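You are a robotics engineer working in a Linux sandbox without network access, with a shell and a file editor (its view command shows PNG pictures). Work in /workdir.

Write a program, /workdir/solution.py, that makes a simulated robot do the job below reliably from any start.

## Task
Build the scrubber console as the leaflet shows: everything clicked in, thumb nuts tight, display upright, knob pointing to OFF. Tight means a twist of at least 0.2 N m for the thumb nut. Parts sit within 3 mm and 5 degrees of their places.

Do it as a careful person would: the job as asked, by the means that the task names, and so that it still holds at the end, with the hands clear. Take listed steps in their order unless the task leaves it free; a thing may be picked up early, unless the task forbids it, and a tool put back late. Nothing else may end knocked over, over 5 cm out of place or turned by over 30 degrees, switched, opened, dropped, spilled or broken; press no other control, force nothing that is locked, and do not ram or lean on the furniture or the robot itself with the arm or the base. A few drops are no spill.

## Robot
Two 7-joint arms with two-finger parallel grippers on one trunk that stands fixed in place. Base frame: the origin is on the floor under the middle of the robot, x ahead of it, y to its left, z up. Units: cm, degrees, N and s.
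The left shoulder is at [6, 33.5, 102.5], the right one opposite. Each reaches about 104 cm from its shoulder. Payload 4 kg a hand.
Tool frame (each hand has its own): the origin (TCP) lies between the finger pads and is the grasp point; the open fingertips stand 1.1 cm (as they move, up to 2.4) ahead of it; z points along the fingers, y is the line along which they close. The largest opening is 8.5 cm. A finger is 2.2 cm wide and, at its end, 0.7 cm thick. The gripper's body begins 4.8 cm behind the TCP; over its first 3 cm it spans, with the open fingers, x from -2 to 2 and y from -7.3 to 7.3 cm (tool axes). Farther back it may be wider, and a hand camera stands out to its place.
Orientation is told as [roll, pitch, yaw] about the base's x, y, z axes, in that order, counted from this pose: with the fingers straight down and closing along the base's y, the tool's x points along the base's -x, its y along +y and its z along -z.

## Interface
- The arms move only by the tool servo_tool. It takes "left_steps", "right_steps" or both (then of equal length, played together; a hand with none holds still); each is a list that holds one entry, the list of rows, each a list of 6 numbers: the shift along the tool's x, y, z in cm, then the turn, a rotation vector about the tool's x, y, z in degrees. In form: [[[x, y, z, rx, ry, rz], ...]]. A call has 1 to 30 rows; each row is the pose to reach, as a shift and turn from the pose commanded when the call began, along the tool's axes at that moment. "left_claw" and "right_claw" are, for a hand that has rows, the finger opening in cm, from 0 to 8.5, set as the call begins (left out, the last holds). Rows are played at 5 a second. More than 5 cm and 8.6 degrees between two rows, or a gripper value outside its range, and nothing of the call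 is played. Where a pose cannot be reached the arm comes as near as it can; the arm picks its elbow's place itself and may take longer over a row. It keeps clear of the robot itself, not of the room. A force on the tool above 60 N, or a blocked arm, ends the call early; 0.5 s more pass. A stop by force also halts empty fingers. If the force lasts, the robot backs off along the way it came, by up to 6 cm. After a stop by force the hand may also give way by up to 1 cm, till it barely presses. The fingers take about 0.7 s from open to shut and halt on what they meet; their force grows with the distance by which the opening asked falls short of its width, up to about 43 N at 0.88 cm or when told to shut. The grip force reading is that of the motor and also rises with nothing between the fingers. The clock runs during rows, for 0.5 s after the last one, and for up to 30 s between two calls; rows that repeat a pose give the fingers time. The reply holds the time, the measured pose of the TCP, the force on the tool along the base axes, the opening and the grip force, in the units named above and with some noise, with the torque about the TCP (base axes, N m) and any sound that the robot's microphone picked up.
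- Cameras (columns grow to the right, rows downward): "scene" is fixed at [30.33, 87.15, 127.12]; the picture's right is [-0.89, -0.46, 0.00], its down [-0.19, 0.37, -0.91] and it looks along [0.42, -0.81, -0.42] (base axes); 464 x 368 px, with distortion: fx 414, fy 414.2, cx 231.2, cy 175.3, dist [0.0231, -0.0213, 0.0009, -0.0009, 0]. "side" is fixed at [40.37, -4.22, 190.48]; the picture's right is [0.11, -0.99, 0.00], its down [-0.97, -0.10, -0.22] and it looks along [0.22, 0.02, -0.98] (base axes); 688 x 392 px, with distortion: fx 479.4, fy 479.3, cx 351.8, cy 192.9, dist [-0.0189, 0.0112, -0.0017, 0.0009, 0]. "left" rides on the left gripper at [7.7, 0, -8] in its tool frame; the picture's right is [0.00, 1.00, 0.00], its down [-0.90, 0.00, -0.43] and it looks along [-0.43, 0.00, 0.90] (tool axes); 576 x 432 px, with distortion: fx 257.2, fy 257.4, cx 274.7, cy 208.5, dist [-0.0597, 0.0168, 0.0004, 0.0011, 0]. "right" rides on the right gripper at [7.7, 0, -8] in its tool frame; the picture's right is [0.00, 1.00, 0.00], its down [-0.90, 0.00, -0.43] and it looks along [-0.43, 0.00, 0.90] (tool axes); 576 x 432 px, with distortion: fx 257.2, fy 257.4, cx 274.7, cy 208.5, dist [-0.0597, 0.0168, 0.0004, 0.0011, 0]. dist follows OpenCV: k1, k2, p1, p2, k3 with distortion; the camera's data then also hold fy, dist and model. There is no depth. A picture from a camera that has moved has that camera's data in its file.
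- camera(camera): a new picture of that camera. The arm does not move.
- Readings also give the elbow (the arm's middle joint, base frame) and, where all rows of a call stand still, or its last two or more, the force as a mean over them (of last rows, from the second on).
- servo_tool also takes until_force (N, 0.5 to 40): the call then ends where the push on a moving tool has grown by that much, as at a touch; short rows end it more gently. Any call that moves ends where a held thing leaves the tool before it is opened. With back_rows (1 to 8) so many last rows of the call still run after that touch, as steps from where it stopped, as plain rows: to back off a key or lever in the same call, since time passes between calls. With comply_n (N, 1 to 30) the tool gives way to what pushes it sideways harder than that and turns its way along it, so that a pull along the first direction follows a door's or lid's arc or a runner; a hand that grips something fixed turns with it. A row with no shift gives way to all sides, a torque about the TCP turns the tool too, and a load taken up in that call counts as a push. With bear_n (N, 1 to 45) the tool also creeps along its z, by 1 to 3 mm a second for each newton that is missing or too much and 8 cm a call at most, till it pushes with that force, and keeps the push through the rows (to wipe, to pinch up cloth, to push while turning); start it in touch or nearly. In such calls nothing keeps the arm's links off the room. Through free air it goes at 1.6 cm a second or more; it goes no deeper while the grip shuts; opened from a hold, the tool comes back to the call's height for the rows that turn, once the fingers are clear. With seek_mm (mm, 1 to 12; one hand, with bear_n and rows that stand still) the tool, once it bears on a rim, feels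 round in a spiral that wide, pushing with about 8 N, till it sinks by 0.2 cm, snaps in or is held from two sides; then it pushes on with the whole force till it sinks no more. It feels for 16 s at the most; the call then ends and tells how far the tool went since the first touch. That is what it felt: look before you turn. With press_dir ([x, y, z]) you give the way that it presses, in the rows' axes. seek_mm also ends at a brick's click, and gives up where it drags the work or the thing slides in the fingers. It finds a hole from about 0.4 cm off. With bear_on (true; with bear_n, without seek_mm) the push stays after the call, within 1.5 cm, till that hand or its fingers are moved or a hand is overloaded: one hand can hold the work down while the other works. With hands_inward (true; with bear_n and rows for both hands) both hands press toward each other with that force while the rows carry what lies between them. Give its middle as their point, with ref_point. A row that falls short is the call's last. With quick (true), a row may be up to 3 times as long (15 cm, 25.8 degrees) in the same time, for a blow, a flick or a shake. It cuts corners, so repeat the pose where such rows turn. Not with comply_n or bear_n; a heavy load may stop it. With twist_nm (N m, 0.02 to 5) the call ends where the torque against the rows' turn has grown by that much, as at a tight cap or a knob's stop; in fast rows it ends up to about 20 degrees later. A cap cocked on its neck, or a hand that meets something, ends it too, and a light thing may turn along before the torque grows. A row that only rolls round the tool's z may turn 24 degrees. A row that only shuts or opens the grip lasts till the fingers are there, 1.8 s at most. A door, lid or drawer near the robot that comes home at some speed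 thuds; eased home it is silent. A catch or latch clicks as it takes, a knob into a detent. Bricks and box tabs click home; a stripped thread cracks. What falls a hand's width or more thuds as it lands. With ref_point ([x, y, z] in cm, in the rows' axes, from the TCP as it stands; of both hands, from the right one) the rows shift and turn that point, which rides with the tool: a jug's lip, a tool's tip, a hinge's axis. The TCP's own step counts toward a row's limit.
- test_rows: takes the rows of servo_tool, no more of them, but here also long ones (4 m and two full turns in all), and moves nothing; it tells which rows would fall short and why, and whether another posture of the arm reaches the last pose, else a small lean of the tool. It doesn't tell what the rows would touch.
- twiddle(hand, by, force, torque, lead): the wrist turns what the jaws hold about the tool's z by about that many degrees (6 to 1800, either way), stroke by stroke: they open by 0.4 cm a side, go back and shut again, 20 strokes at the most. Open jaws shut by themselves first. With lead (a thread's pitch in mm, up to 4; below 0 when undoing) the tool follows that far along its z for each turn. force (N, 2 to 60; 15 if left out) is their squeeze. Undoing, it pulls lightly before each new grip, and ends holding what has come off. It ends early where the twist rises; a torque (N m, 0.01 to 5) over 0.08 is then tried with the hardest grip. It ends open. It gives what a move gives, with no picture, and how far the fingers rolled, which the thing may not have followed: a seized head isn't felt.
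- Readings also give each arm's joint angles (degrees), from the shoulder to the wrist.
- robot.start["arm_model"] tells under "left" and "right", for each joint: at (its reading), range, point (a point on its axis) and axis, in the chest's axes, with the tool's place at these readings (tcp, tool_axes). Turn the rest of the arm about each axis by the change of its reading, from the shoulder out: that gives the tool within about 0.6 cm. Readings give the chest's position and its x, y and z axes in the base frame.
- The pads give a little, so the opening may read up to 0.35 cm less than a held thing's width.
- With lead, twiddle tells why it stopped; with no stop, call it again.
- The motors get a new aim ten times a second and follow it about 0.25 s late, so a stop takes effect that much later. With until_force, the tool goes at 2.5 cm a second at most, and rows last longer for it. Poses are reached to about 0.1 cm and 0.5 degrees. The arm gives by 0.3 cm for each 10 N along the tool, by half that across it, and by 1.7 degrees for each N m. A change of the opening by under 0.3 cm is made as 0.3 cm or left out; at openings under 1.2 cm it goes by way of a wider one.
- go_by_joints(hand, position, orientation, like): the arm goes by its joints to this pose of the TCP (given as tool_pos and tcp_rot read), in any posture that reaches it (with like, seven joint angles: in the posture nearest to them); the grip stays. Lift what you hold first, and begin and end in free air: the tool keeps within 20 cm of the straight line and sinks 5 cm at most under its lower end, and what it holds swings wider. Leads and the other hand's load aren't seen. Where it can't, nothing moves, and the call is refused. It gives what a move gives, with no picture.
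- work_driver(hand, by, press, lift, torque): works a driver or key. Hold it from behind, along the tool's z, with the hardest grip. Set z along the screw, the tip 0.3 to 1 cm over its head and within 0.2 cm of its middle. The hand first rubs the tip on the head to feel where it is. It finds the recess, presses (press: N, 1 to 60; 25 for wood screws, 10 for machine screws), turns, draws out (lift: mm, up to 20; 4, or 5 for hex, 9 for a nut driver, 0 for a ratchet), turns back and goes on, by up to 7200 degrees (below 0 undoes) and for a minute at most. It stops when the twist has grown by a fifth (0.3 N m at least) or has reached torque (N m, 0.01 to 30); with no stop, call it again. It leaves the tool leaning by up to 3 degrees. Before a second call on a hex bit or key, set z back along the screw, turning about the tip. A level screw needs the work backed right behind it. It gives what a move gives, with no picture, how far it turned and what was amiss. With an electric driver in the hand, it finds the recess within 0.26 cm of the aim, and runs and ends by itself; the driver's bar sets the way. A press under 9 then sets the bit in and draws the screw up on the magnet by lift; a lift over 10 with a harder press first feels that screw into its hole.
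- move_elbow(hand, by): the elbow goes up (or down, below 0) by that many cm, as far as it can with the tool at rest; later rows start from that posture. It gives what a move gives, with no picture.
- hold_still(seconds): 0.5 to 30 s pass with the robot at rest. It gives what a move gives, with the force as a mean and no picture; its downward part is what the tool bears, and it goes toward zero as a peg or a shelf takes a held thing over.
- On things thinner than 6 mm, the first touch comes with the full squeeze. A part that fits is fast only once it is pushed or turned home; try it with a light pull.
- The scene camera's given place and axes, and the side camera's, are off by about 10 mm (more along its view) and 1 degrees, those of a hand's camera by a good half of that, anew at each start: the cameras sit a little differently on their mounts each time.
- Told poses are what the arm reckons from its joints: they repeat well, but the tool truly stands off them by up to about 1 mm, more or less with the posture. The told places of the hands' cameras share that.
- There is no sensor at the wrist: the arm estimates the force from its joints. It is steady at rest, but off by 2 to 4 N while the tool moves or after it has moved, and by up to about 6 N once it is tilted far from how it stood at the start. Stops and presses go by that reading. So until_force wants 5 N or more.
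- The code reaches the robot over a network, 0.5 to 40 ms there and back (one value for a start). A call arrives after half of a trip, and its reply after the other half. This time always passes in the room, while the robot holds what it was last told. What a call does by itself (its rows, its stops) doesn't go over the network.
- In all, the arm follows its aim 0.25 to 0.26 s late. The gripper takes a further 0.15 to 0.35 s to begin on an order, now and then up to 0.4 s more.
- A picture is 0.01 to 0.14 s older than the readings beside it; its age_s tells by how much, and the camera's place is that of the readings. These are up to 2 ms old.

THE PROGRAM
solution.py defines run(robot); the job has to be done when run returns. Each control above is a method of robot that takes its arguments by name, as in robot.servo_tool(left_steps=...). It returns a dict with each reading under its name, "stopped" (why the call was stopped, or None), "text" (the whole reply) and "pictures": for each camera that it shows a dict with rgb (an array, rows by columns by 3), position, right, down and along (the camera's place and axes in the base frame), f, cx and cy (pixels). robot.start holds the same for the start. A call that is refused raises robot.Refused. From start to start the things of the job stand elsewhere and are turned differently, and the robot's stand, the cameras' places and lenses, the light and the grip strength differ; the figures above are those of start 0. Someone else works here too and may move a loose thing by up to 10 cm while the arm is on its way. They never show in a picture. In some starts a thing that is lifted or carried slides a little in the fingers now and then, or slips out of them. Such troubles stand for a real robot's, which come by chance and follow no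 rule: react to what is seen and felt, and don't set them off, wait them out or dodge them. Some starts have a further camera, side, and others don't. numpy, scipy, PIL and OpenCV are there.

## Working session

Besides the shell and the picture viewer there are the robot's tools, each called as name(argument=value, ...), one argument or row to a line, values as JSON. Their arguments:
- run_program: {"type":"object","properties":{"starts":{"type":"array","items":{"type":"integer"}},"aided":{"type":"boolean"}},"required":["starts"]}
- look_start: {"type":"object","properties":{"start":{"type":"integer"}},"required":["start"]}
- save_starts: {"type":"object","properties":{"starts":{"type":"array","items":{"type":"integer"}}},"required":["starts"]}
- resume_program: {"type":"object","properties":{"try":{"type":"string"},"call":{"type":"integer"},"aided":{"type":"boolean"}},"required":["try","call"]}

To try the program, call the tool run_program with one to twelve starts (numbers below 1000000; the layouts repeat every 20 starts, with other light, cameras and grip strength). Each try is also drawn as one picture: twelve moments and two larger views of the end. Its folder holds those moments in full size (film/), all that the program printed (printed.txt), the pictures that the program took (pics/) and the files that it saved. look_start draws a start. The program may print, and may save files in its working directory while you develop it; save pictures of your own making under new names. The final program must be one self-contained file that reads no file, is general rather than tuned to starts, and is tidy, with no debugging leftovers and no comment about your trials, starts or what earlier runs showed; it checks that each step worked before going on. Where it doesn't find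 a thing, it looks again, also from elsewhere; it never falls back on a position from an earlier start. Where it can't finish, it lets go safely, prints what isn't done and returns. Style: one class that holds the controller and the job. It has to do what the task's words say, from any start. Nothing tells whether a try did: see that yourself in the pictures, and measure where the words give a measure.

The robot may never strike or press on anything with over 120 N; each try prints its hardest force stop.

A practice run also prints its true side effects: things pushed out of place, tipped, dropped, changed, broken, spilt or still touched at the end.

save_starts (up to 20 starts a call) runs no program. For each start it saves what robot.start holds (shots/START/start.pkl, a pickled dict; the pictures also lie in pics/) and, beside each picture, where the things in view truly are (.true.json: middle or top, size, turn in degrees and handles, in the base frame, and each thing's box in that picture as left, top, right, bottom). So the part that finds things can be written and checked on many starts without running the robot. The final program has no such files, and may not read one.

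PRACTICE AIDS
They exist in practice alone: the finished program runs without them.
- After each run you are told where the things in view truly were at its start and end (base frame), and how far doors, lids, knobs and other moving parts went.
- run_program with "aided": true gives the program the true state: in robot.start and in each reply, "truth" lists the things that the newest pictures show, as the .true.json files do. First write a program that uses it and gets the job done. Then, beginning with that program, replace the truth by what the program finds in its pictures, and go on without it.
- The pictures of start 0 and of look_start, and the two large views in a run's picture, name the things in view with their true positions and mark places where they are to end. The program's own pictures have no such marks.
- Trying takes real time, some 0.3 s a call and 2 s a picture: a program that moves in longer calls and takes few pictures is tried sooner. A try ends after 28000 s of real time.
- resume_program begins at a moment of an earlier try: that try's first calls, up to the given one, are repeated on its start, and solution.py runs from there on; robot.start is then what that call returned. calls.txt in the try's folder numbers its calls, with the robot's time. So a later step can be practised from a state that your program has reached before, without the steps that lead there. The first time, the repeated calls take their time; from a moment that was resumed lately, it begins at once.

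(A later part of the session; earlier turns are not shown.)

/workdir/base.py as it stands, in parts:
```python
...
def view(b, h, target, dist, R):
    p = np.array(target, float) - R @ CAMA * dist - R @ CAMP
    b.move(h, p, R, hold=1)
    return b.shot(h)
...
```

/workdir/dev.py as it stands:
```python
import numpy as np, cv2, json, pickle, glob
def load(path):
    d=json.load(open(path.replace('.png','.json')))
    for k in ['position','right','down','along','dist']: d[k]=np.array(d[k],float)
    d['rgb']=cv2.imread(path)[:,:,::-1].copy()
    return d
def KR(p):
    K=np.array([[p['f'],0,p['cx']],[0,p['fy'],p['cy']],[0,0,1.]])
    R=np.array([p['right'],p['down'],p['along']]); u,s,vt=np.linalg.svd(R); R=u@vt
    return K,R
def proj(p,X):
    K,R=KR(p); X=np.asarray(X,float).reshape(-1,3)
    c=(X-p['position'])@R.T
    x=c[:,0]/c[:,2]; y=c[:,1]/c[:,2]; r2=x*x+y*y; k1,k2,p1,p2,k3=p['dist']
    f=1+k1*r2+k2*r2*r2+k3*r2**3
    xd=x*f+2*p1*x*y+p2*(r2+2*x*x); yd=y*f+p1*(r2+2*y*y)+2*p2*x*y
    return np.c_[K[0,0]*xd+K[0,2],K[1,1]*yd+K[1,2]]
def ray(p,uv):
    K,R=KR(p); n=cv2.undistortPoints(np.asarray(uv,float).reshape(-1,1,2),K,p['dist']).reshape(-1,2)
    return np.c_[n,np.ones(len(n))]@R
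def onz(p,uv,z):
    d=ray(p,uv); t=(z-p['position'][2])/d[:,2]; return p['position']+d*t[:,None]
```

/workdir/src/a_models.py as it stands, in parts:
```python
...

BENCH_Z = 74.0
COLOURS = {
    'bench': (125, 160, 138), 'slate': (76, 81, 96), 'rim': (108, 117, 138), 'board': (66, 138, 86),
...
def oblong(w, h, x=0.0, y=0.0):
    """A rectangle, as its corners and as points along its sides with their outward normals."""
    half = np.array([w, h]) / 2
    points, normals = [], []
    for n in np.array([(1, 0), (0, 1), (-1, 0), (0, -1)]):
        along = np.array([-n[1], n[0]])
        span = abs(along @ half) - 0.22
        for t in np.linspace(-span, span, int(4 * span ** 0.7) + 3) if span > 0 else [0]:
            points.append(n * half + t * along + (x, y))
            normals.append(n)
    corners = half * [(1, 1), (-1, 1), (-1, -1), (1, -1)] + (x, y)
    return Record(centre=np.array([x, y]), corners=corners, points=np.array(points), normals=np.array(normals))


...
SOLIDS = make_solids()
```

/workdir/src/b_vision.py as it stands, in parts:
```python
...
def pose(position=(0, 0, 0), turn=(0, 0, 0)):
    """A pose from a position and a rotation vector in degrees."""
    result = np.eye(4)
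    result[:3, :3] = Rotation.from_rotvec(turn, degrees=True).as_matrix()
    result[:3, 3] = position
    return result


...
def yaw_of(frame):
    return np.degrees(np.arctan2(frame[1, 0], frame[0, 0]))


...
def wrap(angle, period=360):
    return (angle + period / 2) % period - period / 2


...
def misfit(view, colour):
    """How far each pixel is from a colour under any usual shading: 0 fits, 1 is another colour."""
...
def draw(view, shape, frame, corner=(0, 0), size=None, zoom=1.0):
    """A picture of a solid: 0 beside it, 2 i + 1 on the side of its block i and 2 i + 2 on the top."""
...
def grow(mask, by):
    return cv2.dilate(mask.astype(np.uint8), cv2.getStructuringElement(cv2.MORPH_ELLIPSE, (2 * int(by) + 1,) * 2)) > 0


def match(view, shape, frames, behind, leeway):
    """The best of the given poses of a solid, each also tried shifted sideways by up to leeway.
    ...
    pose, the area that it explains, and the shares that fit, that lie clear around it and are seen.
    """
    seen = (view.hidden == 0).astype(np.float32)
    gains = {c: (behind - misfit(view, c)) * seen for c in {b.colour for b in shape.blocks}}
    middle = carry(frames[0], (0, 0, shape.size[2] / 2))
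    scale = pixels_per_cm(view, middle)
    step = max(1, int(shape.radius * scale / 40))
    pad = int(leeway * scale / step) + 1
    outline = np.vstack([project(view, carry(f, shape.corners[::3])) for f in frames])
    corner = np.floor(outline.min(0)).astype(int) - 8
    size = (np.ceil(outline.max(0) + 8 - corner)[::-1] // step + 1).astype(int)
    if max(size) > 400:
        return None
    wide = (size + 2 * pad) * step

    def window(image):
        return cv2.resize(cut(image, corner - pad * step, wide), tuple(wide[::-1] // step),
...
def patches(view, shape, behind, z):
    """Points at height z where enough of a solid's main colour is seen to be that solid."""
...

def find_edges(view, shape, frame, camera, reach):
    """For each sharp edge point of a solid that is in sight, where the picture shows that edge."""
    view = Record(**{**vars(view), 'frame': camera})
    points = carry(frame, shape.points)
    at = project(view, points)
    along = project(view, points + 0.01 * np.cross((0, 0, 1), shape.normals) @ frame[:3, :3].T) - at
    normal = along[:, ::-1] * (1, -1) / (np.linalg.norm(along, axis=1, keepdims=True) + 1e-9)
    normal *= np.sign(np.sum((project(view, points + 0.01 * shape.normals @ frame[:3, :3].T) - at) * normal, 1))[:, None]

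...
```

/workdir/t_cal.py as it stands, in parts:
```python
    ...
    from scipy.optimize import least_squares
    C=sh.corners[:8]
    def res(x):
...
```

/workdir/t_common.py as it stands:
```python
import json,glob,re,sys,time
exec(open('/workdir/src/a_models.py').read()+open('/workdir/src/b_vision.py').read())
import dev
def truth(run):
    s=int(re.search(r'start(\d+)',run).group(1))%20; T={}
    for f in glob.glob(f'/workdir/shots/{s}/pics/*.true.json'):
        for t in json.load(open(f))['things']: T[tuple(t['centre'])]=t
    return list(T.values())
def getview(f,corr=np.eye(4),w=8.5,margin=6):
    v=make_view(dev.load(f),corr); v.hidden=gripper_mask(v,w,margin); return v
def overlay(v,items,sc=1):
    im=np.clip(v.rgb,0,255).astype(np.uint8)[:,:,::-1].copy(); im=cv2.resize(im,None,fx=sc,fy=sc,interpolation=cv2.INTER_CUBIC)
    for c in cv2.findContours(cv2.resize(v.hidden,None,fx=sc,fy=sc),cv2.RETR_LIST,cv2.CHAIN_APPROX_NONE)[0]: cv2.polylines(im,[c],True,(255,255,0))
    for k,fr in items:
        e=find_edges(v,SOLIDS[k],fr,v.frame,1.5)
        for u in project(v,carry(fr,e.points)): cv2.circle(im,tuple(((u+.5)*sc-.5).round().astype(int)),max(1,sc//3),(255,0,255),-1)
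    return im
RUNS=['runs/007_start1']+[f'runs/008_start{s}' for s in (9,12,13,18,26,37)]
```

View /workdir/v/a.png

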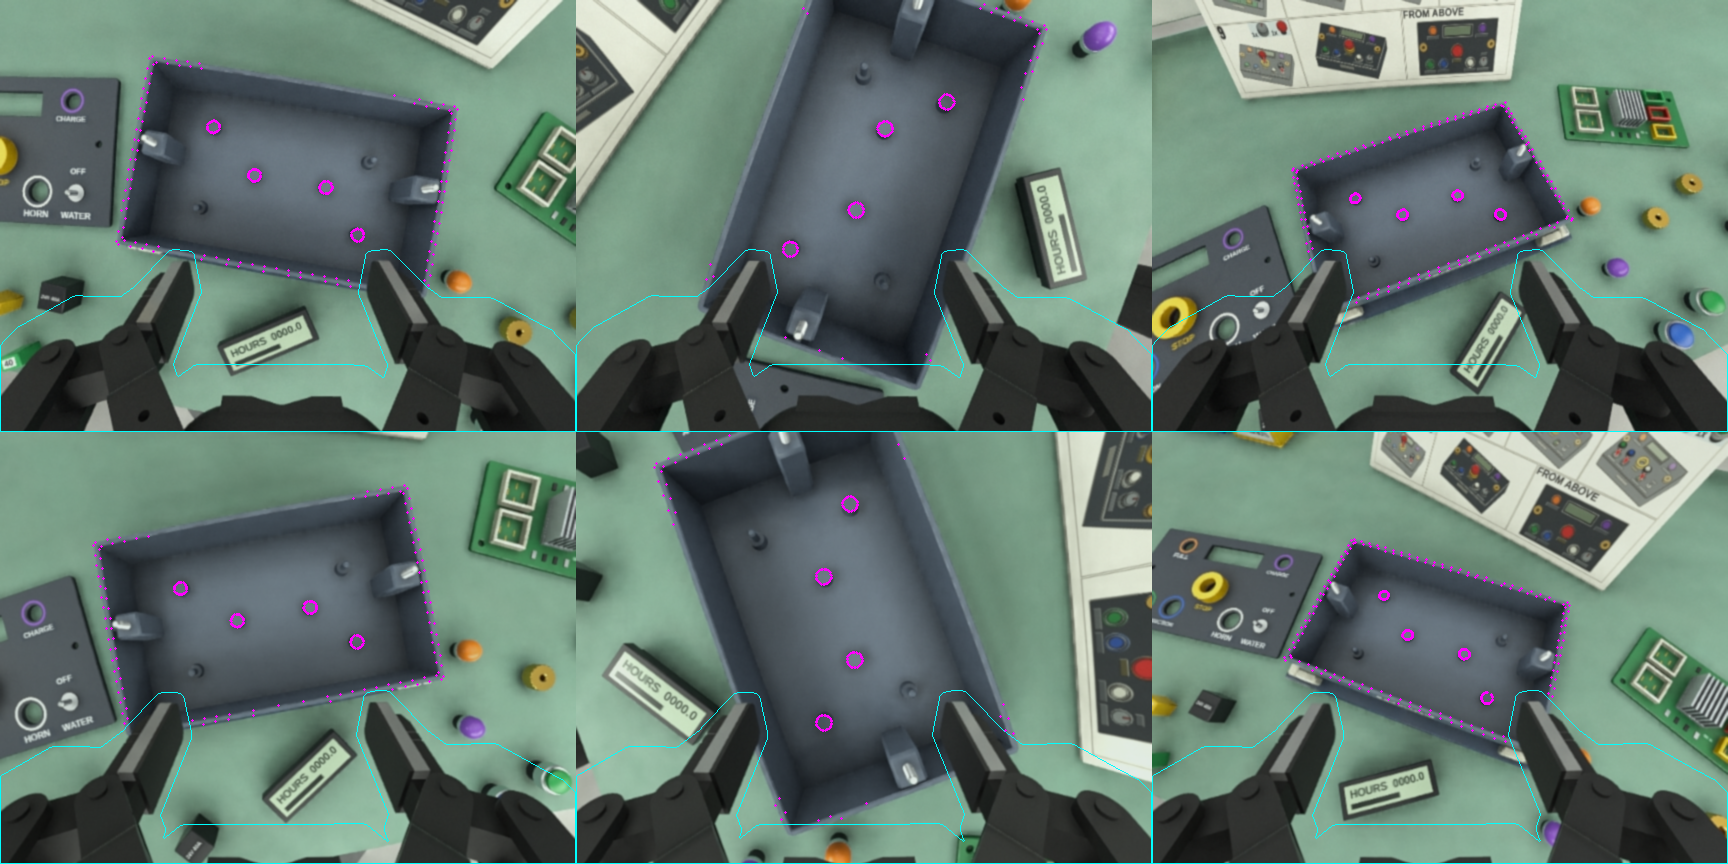

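```bash
cd /workdir; python3 - <<'EOF'
s=open('src/a_models.py').read()
s=s.replace("""    corners = half * [(1, 1), (-1, 1), (-1, -1), (1, -1)] + (x, y)
""","""    corners = half * [(1, 1), (-1, 1), (-1, -1), (1, -1)] + (x, y)
    corners = np.r_[corners, points] if max(w, h) > 6 else corners
""")
open('src/a_models.py','w').write(s)
s=open('src/b_vision.py').read()
s=s.replace("shape.corners[::3]","shape.corners")
s=s.replace('''def find_edges(''','''def candidates(view, kind, behind):
    """Where a part of this kind may stand on the bench in a view."""
    shape = SOLIDS[kind]
    yaws = np.arange(0, shape.symmetry or 1, 6 if shape.radius > 4 else 15)
    found = []
    for x, y, _ in patches(view, shape, behind, BENCH_Z + 0.8 * shape.size[2]):
        if BENCH_X[0] < x < BENCH_X[1] and abs(y) < BENCH_Y:
            frames = [pose((x, y, BENCH_Z), (0, 0, yaw)) for yaw in yaws]
            found.append(match(view, shape, frames, behind, 1.0 + 0.25 * shape.radius))
    return [Record(kind=kind, **vars(m)) for m in found if m]


def find_edges(''')
open('src/b_vision.py','w').write(s)
s=open('src/a_models.py').read()
s=s.replace("BENCH_Z = 74.0\n","BENCH_Z, BENCH_X, BENCH_Y = 74.0, (49.0, 105.0), 68.0\n")
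open('src/a_models.py','w').write(s)
EOF
sed -i 's/C=sh.corners\[:8\]/C=sh.corners[:8]; np.set_printoptions(suppress=True)/' t_cal.py; python3 t_cal.py | cut -d'|' -f2
cat > t_det.py <<'EOF'
from t_common import *
import pickle,collections
np.set_printoptions(suppress=True,precision=2)
cals=pickle.load(open('cals.pkl','rb'))
NM={'board':'relay board','fascia':'console fascia','relay':'plug-in relay','nut':'thumb nut','display':'hour display','stop button':'stop button'}
def tname(k): return NM.get(k) or {'fuse':'cartridge fuse','lens':'signal lens','button':'push button','knob':'knob'}[k.split()[-1]]
good=collections.defaultdict(list);bad=collections.defaultdict(list)
for r in RUNS[:int(sys.argv[1])]:
  T=truth(r); t0=time.time()
  for h in ('left','right'):
    corr,H=cals[r,h]
    for f in sorted(glob.glob(f'{r}/pics/*_{h}.png'))[1:4]:
        v=getview(f,corr); bg=misfit(v,'bench')
        v.hidden|=grow(draw(v,SOLIDS['housing'],H),3).astype(np.uint8)
        for k in SOLIDS:
            if k=='housing': continue
            for m in candidates(v,k,bg):
                if m.seen<0.6: continue
                d=[(np.linalg.norm(np.array(t['centre'][:2])-m.frame[:2,3]),t) for t in T]
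                e,t=min(d,key=lambda a:a[0])
                ok=(e<0.8 and t['name']==tname(k)) or (k=='knob' and m.frame[1,3]<-43 and e>3)
                (good if ok else bad)[k].append((m.fit,m.clear,m.area,e if k!='knob' else 0,abs(wrap(yaw_of(m.frame)-t['yaw'],SOLIDS[k].symmetry or 1)),t['name'] if e<2 else tuple(m.frame[:2,3].round().tolist())))
  print(r,time.time()-t0)
for k in good:
    g=np.array([a[:5] for a in good[k]]); print(k,len(g),'min',g[:,:3].min(0),'med',np.median(g[:,:3],0),'err',g[:,3:].max(0))
    print('     bad',[(np.array(a[:3]).round(2).tolist(),a[5]) for a in sorted(bad[k],key=lambda a:-min(a[0],a[1]))[:3]])
EOF
python3 t_det.py 4
```

```text
 0.93 0.93 0.9 007_start1 left [-0.1   0.28  0.23] [ 0.15 -0.11  0.  ] [75.985  0.046 73.94 ] -90.03 0.03 0.92 1.8
 0.94 0.93 0.93 007_start1 right [-0.54  0.02 -0.13] [-0.2   0.3  -0.07] [76.006 -0.007 73.98 ] -90.16 0.05 0.94 1.6
 0.93 0.92 0.95 008_start9 left [-0.04 -0.15 -0.73] [ 0.01 -0.76  0.15] [75.966 -0.058 73.955] -89.88 0.12 0.94 1.5
 0.94 0.92 0.95 008_start9 right [ 0.07 -0.38 -0.22] [0.52 0.05 0.44] [75.917 -0.048 74.048] -90.08 0.05 0.95 1.5
 0.94 0.96 0.91 008_start12 left [ 0.06  0.39 -0.46] [-0.39  0.18 -0.37] [75.889  0.082 73.933] -90.02 0.08 0.93 1.6
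 0.97 0.93 0.94 008_start12 right [-0.13  0.26  0.  ] [ 0.54 -0.15 -0.49] [75.944 -0.097 74.009] -89.7 0.04 0.95 1.7
 0.9 0.94 0.92 008_start13 left [ 0.55 -0.13 -0.13] [-0.57 -0.52  0.12] [76.061 -0.027 74.   ] -90.02 0.1 0.93 1.8
 0.95 0.95 0.94 008_start13 right [-0.16  0.06  0.34] [ 0.35 -0.46 -0.3 ] [76.046 -0.057 74.132] -89.8 0.05 0.94 1.8
 0.93 0.91 0.91 008_start18 left [-0.24 -0.05  1.12] [-0.04  0.36 -0.62] [75.994 -0.038 73.907] -89.95 0.07 0.91 1.5
 0.97 0.89 0.94 008_start18 right [-0.1   0.05  0.27] [-0.25  0.75 -1.04] [75.951 -0.066 74.114] -89.81 0.1 0.91 1.3
 0.93 0.94 0.88 008_start26 left [ 0.38 -0.2  -0.09] [-0.19 -0.13  0.02] [76.011  0.057 74.088] -90.22 0.05 0.92 1.3
 0.94 0.92 0.93 008_start26 right [-0.34  0.19  0.82] [0.19 0.04 0.39] [75.923  0.031 74.102] -89.86 0.03 0.94 1.7
 0.96 0.94 0.91 008_start37 left [-0.09  0.12 -0.04] [0.16 0.52 0.2 ] [75.994  0.024 73.921] -89.91 0.05 0.94 1.1
 0.93 0.9 0.93 008_start37 right [0.66 0.19 0.1 ] [ 0.15 -0.18  0.15] [76.042 -0.055 74.1  ] -89.91 0.06 0.93 1.3
runs/007_start1 75.92321467399597
runs/008_start9 67.2235369682312
runs/008_start12 67.60188293457031
runs/008_start13 70.02544975280762
fascia 12 min [ 0.26  0.94 80.71] med [  0.29   0.95 108.92] err [0.52 2.  ]
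     bad []
relay 21 min [0.51 0.92 5.57] med [0.58 0.95 7.15] err [ 0.31 11.  ]
     bad [([0.48, 0.67, 5.53], (79.0, 20.0)), ([0.45, 0.45, 6.54], (81.0, 20.0)), ([0.48, 0.43, 6.81], (76.0, 24.0))]
display 10 min [0.31 0.79 9.8 ] med [ 0.35  0.94 11.84] err [0.22 2.  ]
     bad [([0.32, 0.31, 12.25], (102.0, -7.0)), ([0.29, 0.39, 13.07], (100.0, 7.0)), ([0.27, 0.38, 10.16], (101.0, -21.0))]
yellow fuse 9 min [0.27 0.71 1.27] med [0.35 0.77 1.93] err [ 0.22 12.  ]
     bad [([0.28, 0.54, 1.41], (104.0, 40.0)), ([0.22, 0.39, 1.24], (104.0, 48.0)), ([0.24, 0.19, 2.01], (76.0, -34.0))]
green fuse 4 min [0.28 0.86 1.41] med [0.34 0.88 1.9 ] err [ 0.24 12.  ]
     bad [([0.33, 0.32, 1.85], (85.0, -33.0)), ([0.22, 0.44, 1.62], (85.0, -25.0)), ([0.3, 0.22, 1.65], (85.0, -32.0))]
red fuse 7 min [0.3  0.79 1.71] med [0.31 0.9  1.97] err [ 0.21 11.  ]
     bad [([0.41, 0.13, 2.29], 'stop button'), ([0.53, 0.13, 3.14], 'stop button'), ([0.45, 0.12, 2.79], 'stop button')]
nut 23 min [0.41 0.88 3.18] med [0.51 0.9  3.68] err [0.53 0.  ]
     bad [([0.31, 0.67, 2.47], 'cartridge fuse'), ([0.27, 0.76, 1.98], 'cartridge fuse'), ([0.25, 0.65, 1.29], 'cartridge fuse')]
purple lens 12 min [0.37 0.85 1.57] med [0.4  0.9  2.23] err [0.22 0.  ]
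     bad [([0.2, 0.07, 1.28], (99.0, -12.0))]
orange lens 13 min [0.35 0.77 1.58] med [0.42 0.86 2.27] err [0.23 0.  ]
     bad [([0.31, 0.15, 1.53], (102.0, -3.0)), ([0.25, 0.12, 1.66], (100.0, -4.0)), ([0.14, 0.09, 0.75], 'console fascia')]
board 10 min [ 0.24  0.92 28.48] med [ 0.31  0.96 50.47] err [0.48 2.  ]
     bad []
knob 10 min [0.29 0.37 3.27] med [0.41 0.94 3.84] err [  0. 178.]
     bad [([0.69, 0.96, 5.26], 'push button'), ([0.58, 0.95, 3.6], 'push button'), ([0.56, 0.95, 4.3], 'push button')]
stop button 12 min [0.43 0.78 5.96] med [0.52 0.86 7.29] err [0.19 0.  ]
     bad [([0.1, 0.02, 1.52], (79.0, -37.0)), ([-0.39, 0.95, -5.77], 'cartridge fuse'), ([-0.39, 0.97, -6.14], 'cartridge fuse')]
white button 10 min [0.5  0.93 3.96] med [0.63 0.95 4.97] err [0.3 0. ]
     bad [([0.41, 0.42, 3.52], (61.0, -4.0)), ([0.71, 0.41, 6.42], (99.0, 32.0)), ([0.66, 0.38, 7.3], (100.0, -5.0))]
blue button 11 min [0.27 0.91 1.94] med [0.36 0.94 3.07] err [0.33 0.  ]
     bad [([0.35, 0.53, 3.16], (104.0, 61.0)), ([0.28, 0.4, 1.77], (104.0, 52.0))]
green button 7 min [0.15 0.93 1.28] med [0.2  0.95 1.5 ] err [0.29 0.  ]
     bad [([0.3, 0.4, 2.31], (74.0, -37.0)), ([0.26, 0.4, 1.99], (75.0, -37.0)), ([0.2, 0.23, 1.82], (83.0, -35.0))]
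```

```bash
cd /workdir && ls && cat src/a_models.py
```

```text
base.py
cal0.pkl
calib.py
cals.pkl
dev.py
efit.py
ex1.py
ex2.py
ex3.py
ex4.py
ex5.py
g1.py
meas.py
mont.py
ortho_all.py
pics
prof.py
runs
shots
solution.py
src
start0
t_cal.py
t_common.py
t_det.py
v
"""Builds the scrubber console in the order of its leaflet.

Everything is found with the hand cameras, by fitting simple solid models to the pictures.
Units are cm, degrees and N. A pose is a 4 x 4 matrix. A part's own frame has its origin in the
middle of its foot and z up; on the finished console x runs to the reader's right and y away.
"""
from types import SimpleNamespace as Record

import cv2
import numpy as np
from scipy.spatial.transform import Rotation

# ---------------------------------------------------------------- the parts

BENCH_Z, BENCH_X, BENCH_Y = 74.0, (49.0, 105.0), 68.0
COLOURS = {
    'bench': (125, 160, 138), 'slate': (76, 81, 96), 'rim': (108, 117, 138), 'board': (66, 138, 86),
    'yellow': (245, 205, 50), 'brass': (228, 190, 82), 'red': (205, 58, 52), 'green': (55, 160, 78),
    'blue': (62, 106, 205), 'purple': (135, 70, 195), 'orange': (240, 142, 48),
    'white': (228, 230, 228), 'grey': (176, 180, 190), 'black': (58, 59, 61), 'dark': (28, 30, 28),
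    'screen': (202, 226, 196), 'cream': (215, 212, 195), 'chrome': (205, 210, 208),
}


def disc(r, x=0.0, y=0.0):
    """A circle, as points with their outward normals."""
    a = np.linspace(0, 2 * np.pi, 16 if r < 0.5 else 32, endpoint=False)
    normals = np.c_[np.cos(a), np.sin(a)]
    points = normals * r + (x, y)
    return Record(centre=np.array([x, y]), corners=points, points=points, normals=normals)


def oblong(w, h, x=0.0, y=0.0):
    """A rectangle, as its corners and as points along its sides with their outward normals."""
    half = np.array([w, h]) / 2
    points, normals = [], []
    for n in np.array([(1, 0), (0, 1), (-1, 0), (0, -1)]):
        along = np.array([-n[1], n[0]])
        span = abs(along @ half) - 0.22
        for t in np.linspace(-span, span, int(4 * span ** 0.7) + 3) if span > 0 else [0]:
            points.append(n * half + t * along + (x, y))
            normals.append(n)
    corners = half * [(1, 1), (-1, 1), (-1, -1), (1, -1)] + (x, y)
    corners = np.r_[corners, points] if max(w, h) > 6 else corners
    return Record(centre=np.array([x, y]), corners=corners, points=np.array(points), normals=np.array(normals))


def block(outline, z0, z1, colour, taper=1.0, edges='top'):
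    """A convex piece of a solid. Edges names the outlines that are sharp enough to measure by."""
    def lift(points, z, scale):
        return np.c_[outline.centre + (points - outline.centre) * scale, np.full(len(points), z)]
    levels = [level for word, level in (('top', (z1, taper)), ('foot', (z0, 1.0))) if word in edges]
    return Record(foot=lift(outline.corners, z0, 1.0), top=lift(outline.corners, z1, taper), z0=z0, z1=z1,
                  colour=colour, points=[lift(outline.points, *level) for level in levels],
                  normals=[np.c_[outline.normals, np.zeros(len(outline.normals))] for _ in levels])


def decal(outline, z, colour, edges='top'):
    """A flat patch of colour on a solid's top."""
    return block(outline, z, z, colour, edges=edges)


def solid(colour, blocks, symmetry, **more):
    """Symmetry is the turn that leaves a part looking the same; it is 0 for a round part."""
    corners = np.vstack([np.r_[b.foot, b.top] for b in blocks])
    sharp = [(i, p, n) for i, b in enumerate(blocks) for p, n in zip(b.points, b.normals)]
    return Record(colour=colour, blocks=blocks, symmetry=symmetry, corners=corners,
                  size=np.ptp(corners, axis=0), radius=np.linalg.norm(corners[:, :2], axis=1).max(),
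                  owner=np.concatenate([np.full(len(p), i) for i, p, _ in sharp]),
                  points=np.vstack([p for _, p, _ in sharp]), normals=np.vstack([n for _, _, n in sharp]), **more)


RIM_Z, BOSS_Z, STUD_TOP, PLATE = 5.9, 1.9, 7.5, 0.6
STUDS = ((-11.3, 0.8), (11.3, 0.8))
SOCKETS = ((-5.4, 2.1), (-5.4, -2.1))
HOLDERS = {'yellow': (5.0, -3.1), 'red': (5.0, 0.0), 'green': (5.0, 3.1)}
LENS_HOLES = {'purple': (8.0, 5.4), 'orange': (-8.0, 5.4)}
BUTTON_HOLES = {'white': (4.6, -4.5), 'blue': (-4.6, -4.5), 'green': (-9.2, -4.5)}
WINDOW, SHAFT, COLLAR = (0.0, 5.0), (9.2, -4.5), (0.0, -0.8)


def make_solids():
    bosses = ((-3, 0), (4, 0), (-7.8, 4), (7.8, -4))
    housing = [block(oblong(26, 16), 0, RIM_Z, 'rim'), decal(oblong(25.2, 15.2), RIM_Z, 'slate')]
    housing += [decal(disc(0.6, *at), BOSS_Z, 'rim') for at in bosses]

    board = [block(oblong(17.6, 10), 0, PLATE, 'board')]
    board += [decal(disc(0.37, *at), PLATE, 'dark') for at in ((7.8, 3.2), (-7.8, -4))]
    for at in SOCKETS:
        board += [block(oblong(3.5, 3.5, *at), PLATE, 1.2, 'cream'), decal(oblong(2.9, 2.9, *at), 1.2, 'board', '')]
    for colour, at in HOLDERS.items():
        board += [block(oblong(2.9, 2.2, *at), PLATE, 1.2, colour), decal(oblong(2.3, 1.6, *at), 1.2, 'board', '')]
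    board += [block(oblong(3.42, 5), PLATE, 2.5, 'black', edges='')]
    board += [decal(oblong(0.22, 5, 0.534 * i), 2.5, 'white') for i in range(-3, 4)]

    fascia = [block(oblong(26, 16), 0, PLATE, 'slate'), decal(oblong(8.9, 2.7, *WINDOW), PLATE, 'bench', '')]
    for holes, r in ((LENS_HOLES, 1.31), (BUTTON_HOLES, 1.71)):
        for colour, at in holes.items():
            fascia += [decal(disc(r, *at), PLATE, colour), decal(disc(r - 0.25, *at), PLATE, 'slate')]
    fascia += [block(disc(0.9, *SHAFT), PLATE, 0.78, 'grey'), block(disc(2.1, *COLLAR), PLATE, 1.7, 'yellow'),
               decal(disc(1.13, *COLLAR), 1.7, 'dark')]

    solids = {
        'housing': solid('slate', housing, 360),
        'board': solid('board', board, 360),
        'fascia': solid('slate', fascia, 360),
        'relay': solid('black', [block(oblong(2.8, 2.8), 0, 2.6, 'black', edges='top foot'),
                                 decal(oblong(2.0, 0.4), 2.6, 'grey', '')], 180),
        'nut': solid('brass', [block(disc(0.75), 0, 0.4, 'brass', edges=''),
                               block(disc(1.32), 0.4, 1.5, 'brass', edges='top foot'),
                               decal(disc(0.34), 1.5, 'dark')], 0),
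        'display': solid('screen', [block(oblong(8.8, 2.6), 0, 1.2, 'black', edges='foot'),
                                    block(oblong(9.6, 3.4), 1.2, 2.0, 'black'),
                                    decal(oblong(8.46, 2.46), 2.0, 'screen'),
                                    decal(oblong(4.84, 0.5, -1.37, -0.66), 2.0, 'black')], 360),
        'knob': solid('grey', [block(disc(1.47), 0, 1.6, 'grey', edges='top'),
                               block(disc(1.45), 1.6, 1.85, 'grey', taper=0.85, edges=''),
                               decal(oblong(0.26, 1.0, 0, 0.75), 1.85, 'red')], 360),
        'stop button': solid('red', [block(disc(1.1), 0, 2.0, 'black', edges='foot'),
                                     block(disc(1.45), 2.0, 2.5, 'black', edges=''),
                                     block(disc(1.9), 2.5, 3.6, 'red', edges='top foot'),
                                     block(disc(1.9), 3.6, 4.05, 'red', taper=0.84, edges='')], 0),
    }
    for colour in HOLDERS:
        solids[colour + ' fuse'] = solid(colour, [block(oblong(2.2, 1.5), 0, 2.5, colour, edges='top foot'),
                                                  decal(oblong(1.44, 0.94), 2.5, 'white'),
                                                  decal(oblong(0.8, 0.5), 2.5, 'grey', '')], 180)
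    for colour in LENS_HOLES:
        solids[colour + ' lens'] = solid(colour, [block(disc(0.8), 0, 1.2, 'black', edges='foot'),
                                                  block(disc(1.05), 1.2, 1.55, 'chrome', edges=''),
                                                  block(disc(1.05), 1.55, 2.05, colour, edges='top foot'),
                                                  block(disc(1.05), 2.05, 2.65, colour, taper=0.5, edges='')], 0)
    for colour in BUTTON_HOLES:
        solids[colour + ' button'] = solid(colour, [block(disc(1.1), 0, 1.2, 'black', edges='foot'),
                                                    block(disc(1.45), 1.2, 2.05, 'chrome'),
                                                    block(disc(1.15), 2.05, 2.45, colour)], 0)
    return solids


SOLIDS = make_solids()
```

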